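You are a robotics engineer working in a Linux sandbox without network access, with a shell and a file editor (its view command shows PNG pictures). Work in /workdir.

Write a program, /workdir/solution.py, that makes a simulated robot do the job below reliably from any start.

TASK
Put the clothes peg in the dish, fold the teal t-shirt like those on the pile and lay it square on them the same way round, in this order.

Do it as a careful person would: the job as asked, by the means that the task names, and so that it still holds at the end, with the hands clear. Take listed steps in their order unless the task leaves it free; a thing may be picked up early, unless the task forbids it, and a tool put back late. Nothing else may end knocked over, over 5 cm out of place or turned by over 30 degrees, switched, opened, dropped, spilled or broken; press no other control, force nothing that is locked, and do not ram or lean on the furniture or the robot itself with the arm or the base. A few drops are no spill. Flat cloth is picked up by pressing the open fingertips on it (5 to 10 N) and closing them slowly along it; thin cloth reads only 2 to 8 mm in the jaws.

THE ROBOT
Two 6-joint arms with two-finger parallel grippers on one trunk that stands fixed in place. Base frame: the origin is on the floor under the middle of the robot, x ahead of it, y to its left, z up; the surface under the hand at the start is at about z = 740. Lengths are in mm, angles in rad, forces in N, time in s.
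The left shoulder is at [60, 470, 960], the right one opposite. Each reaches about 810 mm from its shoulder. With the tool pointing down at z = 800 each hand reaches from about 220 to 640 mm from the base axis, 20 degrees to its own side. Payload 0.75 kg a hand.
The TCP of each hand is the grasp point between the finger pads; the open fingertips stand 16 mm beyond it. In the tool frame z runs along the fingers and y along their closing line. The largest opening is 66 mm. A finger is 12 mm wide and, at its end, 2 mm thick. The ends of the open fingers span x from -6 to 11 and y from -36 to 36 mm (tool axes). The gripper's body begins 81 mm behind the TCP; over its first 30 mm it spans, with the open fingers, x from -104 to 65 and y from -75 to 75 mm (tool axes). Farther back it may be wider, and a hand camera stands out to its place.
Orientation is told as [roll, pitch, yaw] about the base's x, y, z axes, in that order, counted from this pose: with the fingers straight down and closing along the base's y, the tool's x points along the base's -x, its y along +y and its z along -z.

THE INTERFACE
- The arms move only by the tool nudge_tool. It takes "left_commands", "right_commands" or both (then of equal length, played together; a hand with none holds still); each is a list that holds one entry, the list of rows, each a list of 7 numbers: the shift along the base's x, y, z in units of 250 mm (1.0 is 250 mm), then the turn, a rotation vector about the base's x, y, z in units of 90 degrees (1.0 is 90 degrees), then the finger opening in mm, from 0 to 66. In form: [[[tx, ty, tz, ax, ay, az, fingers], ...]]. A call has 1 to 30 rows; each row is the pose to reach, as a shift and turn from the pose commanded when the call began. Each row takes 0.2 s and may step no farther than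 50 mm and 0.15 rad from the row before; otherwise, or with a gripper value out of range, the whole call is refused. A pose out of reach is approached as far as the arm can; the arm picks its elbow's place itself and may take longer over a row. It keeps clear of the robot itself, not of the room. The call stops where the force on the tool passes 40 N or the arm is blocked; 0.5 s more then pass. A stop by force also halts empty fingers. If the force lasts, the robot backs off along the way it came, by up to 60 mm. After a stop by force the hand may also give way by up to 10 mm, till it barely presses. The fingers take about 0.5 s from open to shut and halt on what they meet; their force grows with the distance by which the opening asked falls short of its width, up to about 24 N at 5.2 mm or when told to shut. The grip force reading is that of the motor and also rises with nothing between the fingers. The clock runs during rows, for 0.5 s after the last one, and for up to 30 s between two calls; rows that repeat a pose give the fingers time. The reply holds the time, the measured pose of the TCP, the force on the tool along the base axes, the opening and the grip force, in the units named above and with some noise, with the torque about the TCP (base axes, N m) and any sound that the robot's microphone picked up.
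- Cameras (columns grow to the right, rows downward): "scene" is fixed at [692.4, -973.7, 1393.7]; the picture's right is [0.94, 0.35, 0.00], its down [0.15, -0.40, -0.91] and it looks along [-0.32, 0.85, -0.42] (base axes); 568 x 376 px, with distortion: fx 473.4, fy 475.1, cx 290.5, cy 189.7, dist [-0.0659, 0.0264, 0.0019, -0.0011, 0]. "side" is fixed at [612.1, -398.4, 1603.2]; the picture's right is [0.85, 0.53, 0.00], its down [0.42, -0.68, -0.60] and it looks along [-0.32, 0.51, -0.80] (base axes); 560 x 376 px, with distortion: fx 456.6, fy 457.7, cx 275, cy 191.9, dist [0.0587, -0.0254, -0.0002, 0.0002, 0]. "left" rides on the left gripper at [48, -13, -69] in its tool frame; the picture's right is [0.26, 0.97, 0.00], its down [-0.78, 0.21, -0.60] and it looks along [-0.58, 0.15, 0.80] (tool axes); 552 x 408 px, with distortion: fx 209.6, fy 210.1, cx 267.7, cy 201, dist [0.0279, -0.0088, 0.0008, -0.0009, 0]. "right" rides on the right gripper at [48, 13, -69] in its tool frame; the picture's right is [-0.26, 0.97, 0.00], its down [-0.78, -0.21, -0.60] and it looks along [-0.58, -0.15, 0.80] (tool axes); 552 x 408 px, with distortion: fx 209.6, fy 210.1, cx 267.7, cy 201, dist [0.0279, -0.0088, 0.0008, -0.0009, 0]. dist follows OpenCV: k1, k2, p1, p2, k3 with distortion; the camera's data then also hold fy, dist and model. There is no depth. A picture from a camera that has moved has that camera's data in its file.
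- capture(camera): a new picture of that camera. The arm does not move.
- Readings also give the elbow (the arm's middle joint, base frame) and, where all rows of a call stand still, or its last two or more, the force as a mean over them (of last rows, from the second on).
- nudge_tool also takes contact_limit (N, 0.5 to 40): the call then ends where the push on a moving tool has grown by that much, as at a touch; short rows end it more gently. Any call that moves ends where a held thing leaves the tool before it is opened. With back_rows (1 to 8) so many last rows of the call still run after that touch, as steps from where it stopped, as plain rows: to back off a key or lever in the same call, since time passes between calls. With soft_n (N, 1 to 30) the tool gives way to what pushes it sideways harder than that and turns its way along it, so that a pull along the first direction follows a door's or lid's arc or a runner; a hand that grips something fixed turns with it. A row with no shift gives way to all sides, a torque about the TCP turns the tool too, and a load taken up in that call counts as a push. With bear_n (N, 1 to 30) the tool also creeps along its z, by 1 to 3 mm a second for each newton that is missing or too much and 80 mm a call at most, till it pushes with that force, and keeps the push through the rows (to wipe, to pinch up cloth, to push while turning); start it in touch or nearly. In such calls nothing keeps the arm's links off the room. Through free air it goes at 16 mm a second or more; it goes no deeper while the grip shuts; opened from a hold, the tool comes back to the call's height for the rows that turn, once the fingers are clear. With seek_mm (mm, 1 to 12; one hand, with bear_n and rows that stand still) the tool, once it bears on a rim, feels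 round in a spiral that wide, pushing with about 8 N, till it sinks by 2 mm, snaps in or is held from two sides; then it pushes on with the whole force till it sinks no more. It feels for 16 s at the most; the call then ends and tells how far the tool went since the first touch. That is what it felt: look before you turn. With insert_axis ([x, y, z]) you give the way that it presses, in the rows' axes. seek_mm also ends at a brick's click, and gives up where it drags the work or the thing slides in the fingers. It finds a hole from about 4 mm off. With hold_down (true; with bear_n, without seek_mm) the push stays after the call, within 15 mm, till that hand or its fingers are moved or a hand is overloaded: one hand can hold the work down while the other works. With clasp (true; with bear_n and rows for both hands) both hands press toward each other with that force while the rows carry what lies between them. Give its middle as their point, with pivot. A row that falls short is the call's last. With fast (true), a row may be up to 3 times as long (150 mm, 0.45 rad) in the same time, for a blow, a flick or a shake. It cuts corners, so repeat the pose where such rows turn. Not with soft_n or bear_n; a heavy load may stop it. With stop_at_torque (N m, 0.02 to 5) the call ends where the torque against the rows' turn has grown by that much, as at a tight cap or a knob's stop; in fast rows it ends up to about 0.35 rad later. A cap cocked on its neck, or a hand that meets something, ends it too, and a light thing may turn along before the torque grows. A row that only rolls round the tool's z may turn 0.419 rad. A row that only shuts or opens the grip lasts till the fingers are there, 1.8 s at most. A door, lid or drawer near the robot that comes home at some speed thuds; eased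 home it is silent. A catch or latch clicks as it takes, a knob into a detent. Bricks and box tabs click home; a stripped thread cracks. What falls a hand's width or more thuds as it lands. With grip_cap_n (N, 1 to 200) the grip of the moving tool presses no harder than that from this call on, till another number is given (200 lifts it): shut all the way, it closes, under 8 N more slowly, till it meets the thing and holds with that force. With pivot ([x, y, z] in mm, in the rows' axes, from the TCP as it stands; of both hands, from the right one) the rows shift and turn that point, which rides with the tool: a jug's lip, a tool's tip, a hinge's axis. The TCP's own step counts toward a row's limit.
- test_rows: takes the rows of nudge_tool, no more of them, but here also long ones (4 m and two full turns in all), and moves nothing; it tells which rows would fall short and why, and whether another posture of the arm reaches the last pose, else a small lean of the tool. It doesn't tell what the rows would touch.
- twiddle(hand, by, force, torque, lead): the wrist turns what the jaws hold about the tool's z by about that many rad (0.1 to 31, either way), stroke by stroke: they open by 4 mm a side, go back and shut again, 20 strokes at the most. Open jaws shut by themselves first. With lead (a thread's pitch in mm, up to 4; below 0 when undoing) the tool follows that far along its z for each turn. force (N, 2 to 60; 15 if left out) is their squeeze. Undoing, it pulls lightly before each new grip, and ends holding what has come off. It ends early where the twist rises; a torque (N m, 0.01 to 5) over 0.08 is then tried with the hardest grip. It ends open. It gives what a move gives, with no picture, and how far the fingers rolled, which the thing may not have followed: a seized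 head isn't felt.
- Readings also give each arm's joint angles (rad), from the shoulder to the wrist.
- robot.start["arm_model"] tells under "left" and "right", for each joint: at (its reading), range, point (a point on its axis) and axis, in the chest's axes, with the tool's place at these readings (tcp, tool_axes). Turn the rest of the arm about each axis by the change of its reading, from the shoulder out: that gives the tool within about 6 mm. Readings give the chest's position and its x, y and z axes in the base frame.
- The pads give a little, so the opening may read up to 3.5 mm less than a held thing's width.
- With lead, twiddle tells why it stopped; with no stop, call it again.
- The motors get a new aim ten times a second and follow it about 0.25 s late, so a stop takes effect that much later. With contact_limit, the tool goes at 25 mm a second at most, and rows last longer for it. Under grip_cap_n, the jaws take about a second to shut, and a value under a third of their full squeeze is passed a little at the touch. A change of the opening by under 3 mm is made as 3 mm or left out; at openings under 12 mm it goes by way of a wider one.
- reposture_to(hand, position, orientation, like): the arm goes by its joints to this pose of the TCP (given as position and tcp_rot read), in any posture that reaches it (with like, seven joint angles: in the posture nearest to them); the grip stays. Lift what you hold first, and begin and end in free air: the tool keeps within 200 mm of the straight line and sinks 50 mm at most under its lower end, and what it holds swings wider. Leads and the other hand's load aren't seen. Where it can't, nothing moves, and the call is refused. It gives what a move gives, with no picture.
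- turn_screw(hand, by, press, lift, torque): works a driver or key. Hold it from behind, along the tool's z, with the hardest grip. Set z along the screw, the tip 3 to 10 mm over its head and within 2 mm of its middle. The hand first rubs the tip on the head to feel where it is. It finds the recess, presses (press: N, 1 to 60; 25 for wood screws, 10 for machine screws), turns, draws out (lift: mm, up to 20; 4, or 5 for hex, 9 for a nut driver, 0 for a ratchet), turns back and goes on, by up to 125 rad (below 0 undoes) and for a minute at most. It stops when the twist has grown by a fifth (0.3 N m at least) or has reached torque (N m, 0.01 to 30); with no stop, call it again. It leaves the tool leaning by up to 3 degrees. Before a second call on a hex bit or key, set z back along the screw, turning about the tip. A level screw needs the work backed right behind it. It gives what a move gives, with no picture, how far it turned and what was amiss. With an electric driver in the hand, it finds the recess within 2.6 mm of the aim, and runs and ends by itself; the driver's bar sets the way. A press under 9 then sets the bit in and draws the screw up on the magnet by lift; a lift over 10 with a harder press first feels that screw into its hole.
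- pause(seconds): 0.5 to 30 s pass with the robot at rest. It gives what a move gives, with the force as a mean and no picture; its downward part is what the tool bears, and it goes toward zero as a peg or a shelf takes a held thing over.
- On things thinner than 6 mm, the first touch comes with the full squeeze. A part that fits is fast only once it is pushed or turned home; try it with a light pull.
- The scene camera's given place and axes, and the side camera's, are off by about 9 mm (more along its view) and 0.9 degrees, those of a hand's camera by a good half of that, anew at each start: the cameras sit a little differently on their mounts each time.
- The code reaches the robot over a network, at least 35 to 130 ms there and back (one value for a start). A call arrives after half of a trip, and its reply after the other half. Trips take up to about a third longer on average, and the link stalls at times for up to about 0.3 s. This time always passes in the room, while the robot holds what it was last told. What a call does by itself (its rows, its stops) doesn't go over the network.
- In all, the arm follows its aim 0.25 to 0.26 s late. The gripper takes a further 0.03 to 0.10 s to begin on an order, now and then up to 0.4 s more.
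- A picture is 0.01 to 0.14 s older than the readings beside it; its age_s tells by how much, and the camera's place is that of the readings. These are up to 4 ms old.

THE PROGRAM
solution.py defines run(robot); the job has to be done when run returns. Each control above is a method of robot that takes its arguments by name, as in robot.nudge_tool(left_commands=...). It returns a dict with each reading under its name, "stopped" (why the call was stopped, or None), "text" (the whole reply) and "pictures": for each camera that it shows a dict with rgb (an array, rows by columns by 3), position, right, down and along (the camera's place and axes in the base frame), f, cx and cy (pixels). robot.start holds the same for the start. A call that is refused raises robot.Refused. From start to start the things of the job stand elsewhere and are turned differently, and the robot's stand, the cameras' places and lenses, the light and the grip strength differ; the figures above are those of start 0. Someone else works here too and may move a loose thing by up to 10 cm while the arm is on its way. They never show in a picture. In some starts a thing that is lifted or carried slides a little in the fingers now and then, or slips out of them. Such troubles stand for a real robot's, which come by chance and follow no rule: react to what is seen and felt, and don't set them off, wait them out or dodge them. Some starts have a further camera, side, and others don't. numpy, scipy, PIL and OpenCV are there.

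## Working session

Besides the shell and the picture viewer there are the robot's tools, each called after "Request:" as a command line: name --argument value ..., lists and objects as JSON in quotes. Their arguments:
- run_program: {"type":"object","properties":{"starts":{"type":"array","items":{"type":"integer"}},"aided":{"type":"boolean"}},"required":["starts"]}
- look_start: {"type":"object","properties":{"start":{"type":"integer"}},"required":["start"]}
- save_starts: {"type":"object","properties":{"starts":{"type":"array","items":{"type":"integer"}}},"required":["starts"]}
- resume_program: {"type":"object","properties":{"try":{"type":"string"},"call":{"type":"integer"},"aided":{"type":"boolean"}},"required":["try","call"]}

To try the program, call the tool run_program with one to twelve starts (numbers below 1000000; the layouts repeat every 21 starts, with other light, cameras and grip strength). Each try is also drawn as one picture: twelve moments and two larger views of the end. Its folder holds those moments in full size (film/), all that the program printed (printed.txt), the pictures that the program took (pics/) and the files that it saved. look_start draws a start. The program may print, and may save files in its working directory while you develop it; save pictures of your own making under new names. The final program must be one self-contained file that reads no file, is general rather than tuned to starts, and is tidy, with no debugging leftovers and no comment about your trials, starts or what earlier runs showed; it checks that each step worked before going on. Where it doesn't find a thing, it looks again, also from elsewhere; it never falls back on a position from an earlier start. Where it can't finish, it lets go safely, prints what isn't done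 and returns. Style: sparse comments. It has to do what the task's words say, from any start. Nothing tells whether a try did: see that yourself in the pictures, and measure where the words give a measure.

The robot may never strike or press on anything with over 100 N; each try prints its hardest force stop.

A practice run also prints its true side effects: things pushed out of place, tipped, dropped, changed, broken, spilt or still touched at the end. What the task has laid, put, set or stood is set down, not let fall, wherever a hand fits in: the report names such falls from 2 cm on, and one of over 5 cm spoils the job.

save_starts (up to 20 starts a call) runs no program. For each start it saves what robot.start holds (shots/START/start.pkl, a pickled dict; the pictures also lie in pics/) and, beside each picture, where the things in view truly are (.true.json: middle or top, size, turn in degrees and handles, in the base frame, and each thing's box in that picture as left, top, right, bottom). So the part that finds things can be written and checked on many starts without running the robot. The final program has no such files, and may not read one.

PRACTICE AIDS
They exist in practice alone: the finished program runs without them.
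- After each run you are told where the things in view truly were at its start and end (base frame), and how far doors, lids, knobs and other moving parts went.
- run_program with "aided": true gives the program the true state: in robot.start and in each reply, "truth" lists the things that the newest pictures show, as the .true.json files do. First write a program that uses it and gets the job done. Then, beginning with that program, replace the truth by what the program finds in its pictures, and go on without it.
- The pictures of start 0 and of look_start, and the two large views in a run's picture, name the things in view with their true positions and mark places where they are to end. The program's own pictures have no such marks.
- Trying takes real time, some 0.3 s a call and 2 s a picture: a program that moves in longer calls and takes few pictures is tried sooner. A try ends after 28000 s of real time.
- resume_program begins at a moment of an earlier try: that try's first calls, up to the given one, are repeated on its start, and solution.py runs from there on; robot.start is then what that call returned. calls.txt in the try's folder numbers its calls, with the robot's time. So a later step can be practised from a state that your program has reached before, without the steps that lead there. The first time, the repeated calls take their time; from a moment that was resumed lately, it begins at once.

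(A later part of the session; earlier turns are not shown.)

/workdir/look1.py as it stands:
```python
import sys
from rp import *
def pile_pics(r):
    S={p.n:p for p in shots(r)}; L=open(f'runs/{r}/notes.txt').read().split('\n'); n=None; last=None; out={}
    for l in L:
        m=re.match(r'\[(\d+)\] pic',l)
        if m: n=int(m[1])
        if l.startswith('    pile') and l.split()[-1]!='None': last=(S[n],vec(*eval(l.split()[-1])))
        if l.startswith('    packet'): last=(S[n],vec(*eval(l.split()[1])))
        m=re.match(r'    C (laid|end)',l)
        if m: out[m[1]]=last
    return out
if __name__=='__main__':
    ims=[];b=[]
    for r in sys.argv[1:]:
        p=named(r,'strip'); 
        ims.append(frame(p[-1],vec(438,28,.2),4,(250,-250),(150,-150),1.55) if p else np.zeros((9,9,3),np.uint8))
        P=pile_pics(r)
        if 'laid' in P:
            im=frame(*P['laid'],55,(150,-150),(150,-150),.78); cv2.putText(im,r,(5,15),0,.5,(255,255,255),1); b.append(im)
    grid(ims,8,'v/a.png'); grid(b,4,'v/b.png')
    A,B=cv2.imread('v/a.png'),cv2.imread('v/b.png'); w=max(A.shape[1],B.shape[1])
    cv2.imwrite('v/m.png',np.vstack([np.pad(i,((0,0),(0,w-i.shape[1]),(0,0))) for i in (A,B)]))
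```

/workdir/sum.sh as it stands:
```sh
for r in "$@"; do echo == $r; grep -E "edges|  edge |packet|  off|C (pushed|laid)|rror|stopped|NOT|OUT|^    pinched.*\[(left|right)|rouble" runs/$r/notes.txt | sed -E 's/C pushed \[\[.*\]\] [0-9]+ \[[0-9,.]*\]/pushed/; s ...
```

Request:
run_program --starts '[24,36,29,65,28,30,32,34]' --aided true

```text
start 24: the program ran to its end; ended at 213 s after 128 calls; force stops 0; side effects: none; picture: runs/018_start24/film.png
truly, at the start (base frame, mm): clothes peg middle [244.0, -123.0, 748.0], turned 8.0 degrees; class dish top [495.0, 510.0, 745.0], turned -90.0 degrees; teal t-shirt middle [418.0, 140.0, 742.0], its own corners (two of the hem, then the upper outer ends) [[187.0, 307.0, 742.0], [187.0, -26.0, 742.0], [533.0, -112.0, 743.0], [533.0, 392.0, 743.0]], the middle of its top edge [621.0, 140.0, 742.0], 100% lying open; dish middle [495.0, 510.0, 755.0], turned -90.0 degrees; folded teal t-shirt middle [309.0, 528.0, 771.0], turned -93.0 degrees; folded teal t-shirt middle [307.0, 528.0, 750.0], turned -96.0 degrees; napkin middle [390.0, -280.0, 755.0], its own corners [[386.0, -188.0, 741.0], [346.0, -274.0, 741.0], [385.0, -437.0, 741.0], [519.0, -251.0, 741.0]], 31% lying open; flavour card middle [205.0, -360.0, 773.0], turned -90.0 degrees
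truly, at the end (base frame, mm): clothes peg middle [506.0, 509.0, 753.0], turned -90.0 degrees; class dish top [501.0, 510.0, 745.0], turned -91.0 degrees; teal t-shirt middle [292.0, 539.0, 794.0], its own corners (two of the hem, then the upper outer ends) [[386.0, 584.0, 790.0], [362.0, 486.0, 783.0], [385.0, 537.0, 785.0], [345.0, 526.0, 796.0]], the middle of its top edge [396.0, 594.0, 790.0], 30% lying open; napkin middle [390.0, -280.0, 755.0], its own corners [[386.0, -188.0, 741.0], [346.0, -274.0, 741.0], [385.0, -437.0, 741.0], [519.0, -251.0, 741.0]], 31% lying open; flavour card middle [205.0, -360.0, 773.0], turned -90.0 degrees; iced petit four middle [227.0, -480.0, 764.0], turned -96.0 degrees; folded teal t-shirt middle [303.0, 542.0, 771.0], turned -79.0 degrees; iced petit four middle [227.0, -557.0, 763.0], turned -92.0 degrees; folded teal t-shirt middle [310.0, 535.0, 750.0], turned -83.0 degrees; sample plate middle [227.0, -595.0, 743.0], turned -90.0 degrees; dish middle [501.0, 510.0, 755.0], turned -91.0 degrees; iced petit four middle [227.0, -634.0, 763.0], turned -86.0 degrees; door lever middle [-11.0, 722.0, 1021.0], turned to -0.0 degrees (shut 0.0, open 40.0); leaflet middle [669.0, -560.0, 873.0], turned -90.0 degrees
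truly, parts that move: door lever turns from 0 (shut) to 40 (open) degrees: -0 at the start, -0 to -0 on the way, -0 at the end

start 36: the program ran to its end; ended at 224 s after 129 calls; force stops 0; side effects: none; picture: runs/018_start36/film.png
truly, at the start (base frame, mm): clothes peg middle [277.0, -178.0, 748.0], turned 3.0 degrees; class dish top [545.0, 560.0, 745.0], turned -90.0 degrees; teal t-shirt middle [468.0, 190.0, 742.0], its own corners (two of the hem, then the upper outer ends) [[237.0, 356.0, 742.0], [237.0, 23.0, 742.0], [583.0, -63.0, 743.0], [583.0, 442.0, 743.0]], the middle of its top edge [671.0, 190.0, 742.0], 100% lying open; folded teal t-shirt middle [354.0, 557.0, 771.0], turned -89.0 degrees; folded teal t-shirt middle [353.0, 560.0, 750.0], turned -92.0 degrees; napkin middle [440.0, -230.0, 755.0], its own corners [[436.0, -138.0, 741.0], [396.0, -224.0, 741.0], [434.0, -387.0, 741.0], [569.0, -201.0, 741.0]], 31% lying open; dish middle [545.0, 560.0, 755.0], turned -90.0 degrees; flavour card middle [255.0, -310.0, 773.0], turned -90.0 degrees
truly, at the end (base frame, mm): clothes peg middle [551.0, 551.0, 753.0], turned -91.0 degrees; class dish top [548.0, 560.0, 745.0], turned -89.0 degrees; teal t-shirt middle [358.0, 565.0, 794.0], its own corners (two of the hem, then the upper outer ends) [[454.0, 615.0, 791.0], [461.0, 492.0, 789.0], [417.0, 600.0, 789.0], [405.0, 531.0, 796.0]], the middle of its top edge [464.0, 598.0, 788.0], 29% lying open; flavour card middle [255.0, -310.0, 773.0], turned -90.0 degrees; iced petit four middle [277.0, -430.0, 764.0], turned -96.0 degrees; napkin middle [440.0, -230.0, 755.0], its own corners [[436.0, -138.0, 741.0], [396.0, -224.0, 741.0], [434.0, -387.0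, 741.0], [569.0, -201.0, 741.0]], 31% lying open; iced petit four middle [277.0, -507.0, 763.0], turned -92.0 degrees; folded teal t-shirt middle [365.0, 564.0, 771.0], turned -87.0 degrees; sample plate middle [277.0, -545.0, 743.0], turned -90.0 degrees; iced petit four middle [277.0, -584.0, 763.0], turned -86.0 degrees; folded teal t-shirt middle [366.0, 557.0, 750.0], turned -89.0 degrees; dish middle [548.0, 560.0, 755.0], turned -89.0 degrees; door lever middle [39.0, 772.0, 1021.0], turned to -0.0 degrees (shut 0.0, open 40.0); iced petit four middle [277.0, -661.0, 763.0], turned -87.0 degrees
truly, parts that move: door lever turns from 0 (shut) to 40 (open) degrees: -0 at the start, -0 to -0 on the way, -0 at the end

start 29: the program ran to its end; ended at 204 s after 127 calls; force stops 0; side effects: none; picture: runs/018_start29/film.png
truly, at the start (base frame, mm): clothes peg middle [282.0, -152.0, 748.0], turned 2.0 degrees; class dish top [545.0, 460.0, 745.0], turned -90.0 degrees; teal t-shirt middle [468.0, 90.0, 742.0], its own corners (two of the hem, then the upper outer ends) [[237.0, 256.0, 742.0], [237.0, -77.0, 742.0], [583.0, -163.0, 743.0], [583.0, 342.0, 743.0]], the middle of its top edge [671.0, 90.0, 742.0], 100% lying open; folded teal t-shirt middle [357.0, 453.0, 771.0], turned -93.0 degrees; folded teal t-shirt middle [355.0, 453.0, 750.0], turned -96.0 degrees; dish middle [545.0, 460.0, 755.0], turned -90.0 degrees
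truly, at the end (base frame, mm): clothes peg middle [534.0, 458.0, 753.0], turned -87.0 degrees; class dish top [540.0, 460.0, 745.0], turned -88.0 degrees; teal t-shirt middle [342.0, 452.0, 793.0], its own corners (two of the hem, then the upper outer ends) [[415.0, 537.0, 784.0], [432.0, 384.0, 788.0], [395.0, 443.0, 796.0], [415.0, 472.0, 787.0]], the middle of its top edge [465.0, 426.0, 802.0], 33% lying open; flavour card middle [255.0, -410.0, 773.0], turned -90.0 degrees; napkin middle [440.0, -330.0, 755.0], its own corners [[436.0, -238.0, 741.0], [396.0, -324.0, 741.0], [434.0, -487.0, 741.0], [569.0, -301.0, 741.0]], 31% lying open; iced petit four middle [277.0, -530.0, 764.0], turned -96.0 degrees; folded teal t-shirt middle [347.0, 454.0, 771.0], turned -87.0 degrees; folded teal t-shirt middle [355.0, 437.0, 750.0], turned -93.0 degrees; iced petit four middle [277.0, -607.0, 763.0], turned -92.0 degrees; dish middle [540.0, 460.0, 755.0], turned -88.0 degrees; door lever middle [39.0, 672.0, 1021.0], turned to -0.0 degrees (shut 0.0, open 40.0); sample plate middle [277.0, -645.0, 743.0], turned -90.0 degrees; iced petit four middle [277.0, -684.0, 763.0], turned -86.0 degrees
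truly, parts that move: door lever turns from 0 (shut) to 40 (open) degrees: -0 at the start, -0 to -0 on the way, -0 at the end

start 65: the program ran to its end; ended at 191 s after 106 calls; force stops 1, the hardest at 47 N; side effects: class pile was pushed out of place; class tee is still touched; picture: runs/018_start65/film.png
truly, at the start (base frame, mm): clothes peg middle [289.0, -187.0, 748.0], turned 62.0 degrees; class dish top [545.0, 560.0, 745.0], turned -90.0 degrees; teal t-shirt middle [468.0, 190.0, 742.0], its own corners (two of the hem, then the upper outer ends) [[237.0, 356.0, 742.0], [237.0, 23.0, 742.0], [583.0, -63.0, 743.0], [583.0, 442.0, 743.0]], the middle of its top edge [671.0, 190.0, 742.0], 100% lying open; folded teal t-shirt middle [354.0, 548.0, 771.0], turned -87.0 degrees; napkin middle [440.0, -230.0, 755.0], its own corners [[436.0, -138.0, 741.0], [396.0, -224.0, 741.0], [434.0, -387.0, 741.0], [569.0, -201.0, 741.0]], 31% lying open; folded teal t-shirt middle [354.0, 553.0, 750.0], turned -90.0 degrees; flavour card middle [255.0, -310.0, 773.0], turned -90.0 degrees; dish middle [545.0, 560.0, 755.0], turned -90.0 degrees
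truly, at the end (base frame, mm): clothes peg middle [532.0, 548.0, 753.0], turned 90.0 degrees; class dish top [540.0, 560.0, 745.0], turned -90.0 degrees; teal t-shirt middle [525.0, 266.0, 896.0], its own corners (two of the hem, then the upper outer ends) [[510.0, 301.0, 767.0], [523.0, 238.0, 787.0], [505.0, 267.0, 845.0], [548.0, 239.0, 848.0]], the middle of its top edge [542.0, 276.0, 798.0], 10% lying open; folded teal t-shirt middle [354.0, 267.0, 771.0], turned -87.0 degrees; folded teal t-shirt middle [359.0, 273.0, 750.0], turned -88.0 degrees; dish middle [540.0, 560.0, 755.0], turned -90.0 degrees
truly, parts that move: door lever turns from 0 (shut) to 40 (open) degrees: -0 at the start, -0 to -0 on the way, -0 at the end
Not done: the shirt slipped from the fingers or the arms were stopped

start 28: the program ran to its end; ended at 190 s after 109 calls; force stops 0; side effects: none; picture: runs/018_start28/film.png
truly, at the start (base frame, mm): clothes peg middle [335.0, -157.0, 748.0], turned 113.0 degrees; class dish top [545.0, 460.0, 745.0], turned -90.0 degrees; teal t-shirt middle [468.0, 90.0, 742.0], its own corners (two of the hem, then the upper outer ends) [[237.0, 257.0, 742.0], [237.0, -76.0, 742.0], [583.0, -162.0, 743.0], [583.0, 342.0, 743.0]], the middle of its top edge [671.0, 90.0, 742.0], 100% lying open; folded teal t-shirt middle [365.0, 445.0, 771.0], turned -86.0 degrees; folded teal t-shirt middle [366.0, 450.0, 750.0], turned -89.0 degrees; dish middle [545.0, 460.0, 755.0], turned -90.0 degrees; napkin middle [440.0, -330.0, 755.0], its own corners [[436.0, -238.0, 741.0], [396.0, -324.0, 741.0], [435.0, -487.0, 741.0], [569.0, -301.0, 741.0]], 31% lying open
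truly, at the end (base frame, mm): clothes peg middle [539.0, 457.0, 753.0], turned 91.0 degrees; class dish top [543.0, 460.0, 745.0], turned -89.0 degrees; teal t-shirt middle [333.0, 445.0, 794.0], its own corners (two of the hem, then the upper outer ends) [[417.0, 516.0, 786.0], [414.0, 394.0, 787.0], [393.0, 433.0, 786.0], [397.0, 409.0, 798.0]], the middle of its top edge [454.0, 473.0, 783.0], 30% lying open; flavour card middle [255.0, -410.0, 773.0], turned -90.0 degrees; napkin middle [440.0, -330.0, 755.0], its own corners [[436.0, -238.0, 741.0], [396.0, -324.0, 741.0], [435.0, -487.0, 741.0], [569.0, -301.0, 741.0]], 31% lying open; iced petit four middle [277.0, -530.0, 764.0], turned -96.0 degrees; folded teal t-shirt middle [344.0, 447.0, 771.0], turned -83.0 degrees; folded teal t-shirt middle [349.0, 446.0, 750.0], turned -85.0 degrees; iced petit four middle [277.0, -607.0, 763.0], turned -92.0 degrees; dish middle [543.0, 460.0, 755.0], turned -89.0 degrees; sample plate middle [277.0, -645.0, 743.0], turned -90.0 degrees; door lever middle [39.0, 672.0, 1021.0], turned to -0.0 degrees (shut 0.0, open 40.0); iced petit four middle [277.0, -684.0, 763.0], turned -86.0 degrees
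truly, parts that move: door lever turns from 0 (shut) to 40 (open) degrees: -0 at the start, -0 to -0 on the way, -0 at the end

start 30: the program ran to its end; ended at 212 s after 121 calls; force stops 0; side effects: none; picture: runs/018_start30/film.png
truly, at the start (base frame, mm): clothes peg middle [328.0, -193.0, 748.0], turned 7.0 degrees; class dish top [545.0, 460.0, 745.0], turned -90.0 degrees; teal t-shirt middle [468.0, 90.0, 742.0], its own corners (two of the hem, then the upper outer ends) [[237.0, 256.0, 742.0], [237.0, -77.0, 742.0], [583.0, -163.0, 743.0], [583.0, 342.0, 743.0]], the middle of its top edge [671.0, 90.0, 742.0], 100% lying open; folded teal t-shirt middle [350.0, 447.0, 771.0], turned -88.0 degrees; folded teal t-shirt middle [348.0, 450.0, 750.0], turned -91.0 degrees; dish middle [545.0, 460.0, 755.0], turned -90.0 degrees; napkin middle [440.0, -330.0, 755.0], its own corners [[436.0, -238.0, 741.0], [396.0, -324.0, 741.0], [434.0, -487.0, 741.0], [569.0, -301.0, 741.0]], 31% lying open; flavour card middle [255.0, -410.0, 773.0], turned -90.0 degrees
truly, at the end (base frame, mm): clothes peg middle [532.0, 450.0, 753.0], turned -89.0 degrees; class dish top [541.0, 460.0, 745.0], turned -88.0 degrees; teal t-shirt middle [342.0, 443.0, 798.0], its own corners (two of the hem, then the upper outer ends) [[444.0, 463.0, 787.0], [411.0, 422.0, 794.0], [412.0, 438.0, 800.0], [395.0, 403.0, 808.0]], the middle of its top edge [454.0, 461.0, 790.0], 27% lying open; flavour card middle [255.0, -410.0, 773.0], turned -90.0 degrees; napkin middle [440.0, -330.0, 755.0], its own corners [[436.0, -238.0, 741.0], [396.0, -324.0, 741.0], [434.0, -487.0, 741.0], [569.0, -301.0, 741.0]], 31% lying open; iced petit four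 middle [277.0, -530.0, 764.0], turned -96.0 degrees; folded teal t-shirt middle [358.0, 446.0, 771.0], turned -92.0 degrees; folded teal t-shirt middle [359.0, 436.0, 750.0], turned -93.0 degrees; iced petit four middle [277.0, -607.0, 763.0], turned -92.0 degrees; dish middle [541.0, 460.0, 755.0], turned -88.0 degrees; door lever middle [39.0, 672.0, 1021.0], turned to -0.0 degrees (shut 0.0, open 40.0); sample plate middle [277.0, -645.0, 743.0], turned -90.0 degrees; iced petit four middle [277.0, -684.0, 763.0], turned -86.0 degrees
truly, parts that move: door lever turns from 0 (shut) to 40 (open) degrees: -0 at the start, -0 to -0 on the way, -0 at the end

start 32: the program ran to its end; ended at 211 s after 125 calls; force stops 0; side effects: none; picture: runs/018_start32/film.png
truly, at the start (base frame, mm): clothes peg middle [276.0, -212.0, 748.0], turned -70.0 degrees; class dish top [545.0, 460.0, 745.0], turned -90.0 degrees; teal t-shirt middle [468.0, 90.0, 742.0], its own corners (two of the hem, then the upper outer ends) [[237.0, 256.0, 742.0], [237.0, -77.0, 742.0], [583.0, -163.0, 743.0], [583.0, 342.0, 743.0]], the middle of its top edge [671.0, 90.0, 742.0], 100% lying open; folded teal t-shirt middle [367.0, 454.0, 771.0], turned -88.0 degrees; folded teal t-shirt middle [365.0, 458.0, 750.0], turned -91.0 degrees; dish middle [545.0, 460.0, 755.0], turned -90.0 degrees; napkin middle [440.0, -330.0, 755.0], its own corners [[436.0, -238.0, 741.0], [396.0, -324.0, 741.0], [434.0, -487.0, 741.0], [569.0, -301.0, 741.0]], 31% lying open
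truly, at the end (base frame, mm): clothes peg middle [545.0, 449.0, 753.0], turned -90.0 degrees; class dish top [545.0, 460.0, 745.0], turned -90.0 degrees; teal t-shirt middle [349.0, 465.0, 792.0], its own corners (two of the hem, then the upper outer ends) [[441.0, 550.0, 784.0], [459.0, 405.0, 787.0], [385.0, 498.0, 786.0], [421.0, 467.0, 787.0]], the middle of its top edge [456.0, 457.0, 784.0], 30% lying open; flavour card middle [255.0, -410.0, 773.0], turned -90.0 degrees; napkin middle [440.0, -330.0, 755.0], its own corners [[436.0, -238.0, 741.0], [396.0, -324.0, 741.0], [434.0, -487.0, 741.0], [569.0, -301.0, 741.0]], 31% lying open; iced petit four middle [277.0, -530.0, 764.0], turned -96.0 degrees; folded teal t-shirt middle [361.0, 452.0, 771.0], turned -90.0 degrees; folded teal t-shirt middle [364.0, 444.0, 750.0], turned -92.0 degrees; iced petit four middle [277.0, -607.0, 763.0], turned -92.0 degrees; dish middle [545.0, 460.0, 755.0], turned -90.0 degrees; sample plate middle [277.0, -645.0, 743.0], turned -90.0 degrees; door lever middle [39.0, 672.0, 1021.0], turned to -0.0 degrees (shut 0.0, open 40.0); iced petit four middle [277.0, -684.0, 763.0], turned -86.0 degrees
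truly, parts that move: door lever turns from 0 (shut) to 40 (open) degrees: -0 at the start, -0 to -0 on the way, -0 at the end

start 34: the program ran to its end; ended at 243 s after 130 calls; force stops 0; side effects: class tee is still touched; picture: runs/018_start34/film.png
truly, at the start (base frame, mm): clothes peg middle [287.0, -173.0, 748.0], turned -17.0 degrees; class dish top [495.0, 460.0, 745.0], turned -90.0 degrees; teal t-shirt middle [418.0, 90.0, 742.0], its own corners (two of the hem, then the upper outer ends) [[187.0, 257.0, 742.0], [187.0, -76.0, 742.0], [533.0, -162.0, 743.0], [533.0, 342.0, 743.0]], the middle of its top edge [621.0, 90.0, 742.0], 100% lying open; folded teal t-shirt middle [310.0, 419.0, 771.0], turned -93.0 degrees; folded teal t-shirt middle [308.0, 419.0, 750.0], turned -96.0 degrees; dish middle [495.0, 460.0, 755.0], turned -90.0 degrees; napkin middle [390.0, -330.0, 755.0], its own corners [[386.0, -238.0, 741.0], [346.0, -324.0, 741.0], [385.0, -487.0, 741.0], [519.0, -301.0, 741.0]], 31% lying open
truly, at the end (base frame, mm): clothes peg middle [500.0, 455.0, 753.0], turned -90.0 degrees; class dish top [496.0, 460.0, 745.0], turned -90.0 degrees; teal t-shirt middle [285.0, 421.0, 793.0], its own corners (two of the hem, then the upper outer ends) [[350.0, 473.0, 790.0], [371.0, 342.0, 790.0], [344.0, 396.0, 788.0], [362.0, 408.0, 793.0]], the middle of its top edge [409.0, 448.0, 777.0], 32% lying open; napkin middle [390.0, -330.0, 755.0], its own corners [[386.0, -238.0, 741.0], [346.0, -324.0, 741.0], [385.0, -487.0, 741.0], [519.0, -301.0, 741.0]], 31% lying open; flavour card middle [205.0, -410.0, 773.0], turned -90.0 degrees; iced petit four middle [227.0, -530.0, 764.0], turned -96.0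 degrees; folded teal t-shirt middle [292.0, 421.0, 771.0], turned -81.0 degrees; folded teal t-shirt middle [291.0, 418.0, 750.0], turned -81.0 degrees; iced petit four middle [227.0, -607.0, 763.0], turned -92.0 degrees; dish middle [496.0, 460.0, 755.0], turned -90.0 degrees; sample plate middle [227.0, -645.0, 743.0], turned -90.0 degrees; door lever middle [-11.0, 672.0, 1021.0], turned to -0.0 degrees (shut 0.0, open 40.0)
truly, parts that move: door lever turns from 0 (shut) to 40 (open) degrees: -0 at the start, -0 to -0 on the way, -0 at the end
```

```bash
cd /workdir && R=$(echo 018_start{24,36,29,65,28,30,32,34}); bash sum.sh $R | grep -v "OUT"; rm -f v/m.png; python3 look1.py $R
```

```text
== 018_start24
edges [[94,92,93,95,nan],[94,92,89,87,85]]
edge [318,540,-0.05] [308,539,-0.13] 1.00 86
pushed [[333,234,5.0],[336,244,3.0]]
off left:-0.43 right:-1.56 67
packet [346,232,0.08] [[-0.24,1.99],0.12] 0.88 [[-14,-30],[8.0,14]]
C laid [[91,16,50],[50,-75,43],[79,-27,45],[38,-33,56],[102,24,50]] 820
edge [333,236,0.08] [340,222,0.05] 0.95 101
pushed [[303,542,11],[310,535,7.0]]
gaps [5.4,3.8]
== 018_start36
edges [[100,94,90,88,nan],[91,90,91,89,88]]
edge [373,546,0.02] [356,565,-0.04] 1.00 88
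pushed [[375,230,3.0],[371,266,1.00]]
off left:2.00 right:-1.81 64
packet [379,228,0.06] [[1.08,6.2],0.15] 0.81 [[-6.0,-16],[10,-4.0]]
C laid [[92,40,51],[95,-82,48],[55,28,49],[40,-41,56],[101,23,48]] 825
edge [379,228,0.07] [368,238,0.22] 0.84 103
pushed [[365,564,3.0],[366,557,1.00]]
gaps [5.0,4.3]
== 018_start29
edges [[nan,103,101,99,nan],[54,74,89,87,84]]
edge [338,453,-0.04] [354,454,-0.03] 1.00 88
pushed [[343,233,-3.0],[344,236,-5.0]]
off left:-3.0 right:-0.53 70
packet [332,239,-0.05] [[1.00,-22],-0.14] 0.90 [[-12,-34],[20,14]]
C laid [[73,70,43],[82,-85,49],[48,-24,57],[70,3.7,47],[123,-41,63]] 827
edge [339,239,-0.06] [345,230,-0.21] 0.93 77
pushed [[347,454,3.0],[355,437,-3.0]]
gaps [3.5,3.5]
== 018_start65
edges [[nan,90,88,87,nan],[102,99,99,97,96]]
edge [355,545,0.06] [351,552,0.05] 1.00 86
[76] follow<push_pile t=130 |l 348,394,742 lag=0,0,0 F=1,2,5 gap=66.0 stopped in row 3 (left hand): the force on the tool passed its limit at 47 N (th
pushed [[349,287,0.00],[351,292,-2.0]]
edge [334,288,-0.01] [340,298,0.02] 1.00 89
pushed [[354,267,3.0],[359,273,2.0]]
off left:1.52 right:-1.46 68
raise Trouble("the shirt slipped from the fingers or the arms were stopped")
<run_path>.Trouble: the shirt slipped from the fingers or the arms were stopped
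gaps [5.5,6.2]
== 018_start28
edges [[88,89,87,89,94],[95,89,90,86,86]]
edge [373,458,0.07] [363,450,0.04] 1.00 85
pushed [[362,244,0.00],[363,248,-2.0]]
off left:0.56 right:-2.7 63
packet [370,238,0.01] [[11,9.4],0.12] 0.87 [[-12,-4.0],[18,18]]
C laid [[80,57,47],[63,-63,48],[46,-22,46],[48,-46,58],[113,10,43]] 816
edge [357,248,-0.03] [380,247,0.12] 0.85 94
pushed [[344,447,7.0],[349,446,5.0]]
gaps [4.7,5.0]
== 018_start30
edges [[nan,100,95,93,nan],[84,81,80,80,83]]
edge [354,445,0.04] [350,453,0.01] 0.99 84
pushed [[349,230,-1.00],[348,250,-3.0]]
off left:-0.49 right:-2.7 63
packet [347,231,-0.02] [[-2.5,-10],0.15] 0.91 [[-30,-14],[0.00,-8.0]]
C laid [[85,14,48],[53,-28,54],[54,-12,60],[39,-47,69],[95,14,50]] 822
edge [352,218,-0.05] [346,232,-0.01] 0.81 80
pushed [[358,446,-2.0],[359,436,-3.0]]
gaps [4.7,5.5]
== 018_start32
edges [[nan,95,92,94,nan],[96,84,84,81,81]]
edge [356,454,0.04] [362,458,0.05] 1.00 87
pushed [[358,245,-3.0],[360,248,-4.0]]
off left:-1.47 right:-3.0 62
packet [349,247,-0.04] [[3.5,4.5],0.12] 0.89 [[-10,-4.0],[2.0,34]]
C laid [[80,97,46],[100,-47,47],[24,44,46],[60,13,47],[95,4.0,44]] 814
edge [355,251,-0.03] [359,251,0.01] 0.94 82
pushed [[361,452,0.00],[364,444,-2.0]]
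gaps [4.8,8.2]
== 018_start34
pinched  [right] [3.0,2.1]
edges [[nan,87,90,92,98],[117,110,105,96,89]]
edge [308,413,-0.07] [310,421,-0.06] 1.00 89
pushed [[335,251,8.0],[334,261,5.0]]
off left:-2.3 right:-0.95 75
packet [340,252,0.14] [[16,0.96],0.06] 0.90 [[-6.0,-24],[22,16]]
C laid [[64,39,50],[71,-92,51],[48,-36,48],[68,-27,53],[119,6.5,38]] 816
edge [333,249,0.16] [363,263,0.31] 0.84 107
pushed [[292,421,9.0],[291,418,9.0]]
gaps [4.6,7.1]
```

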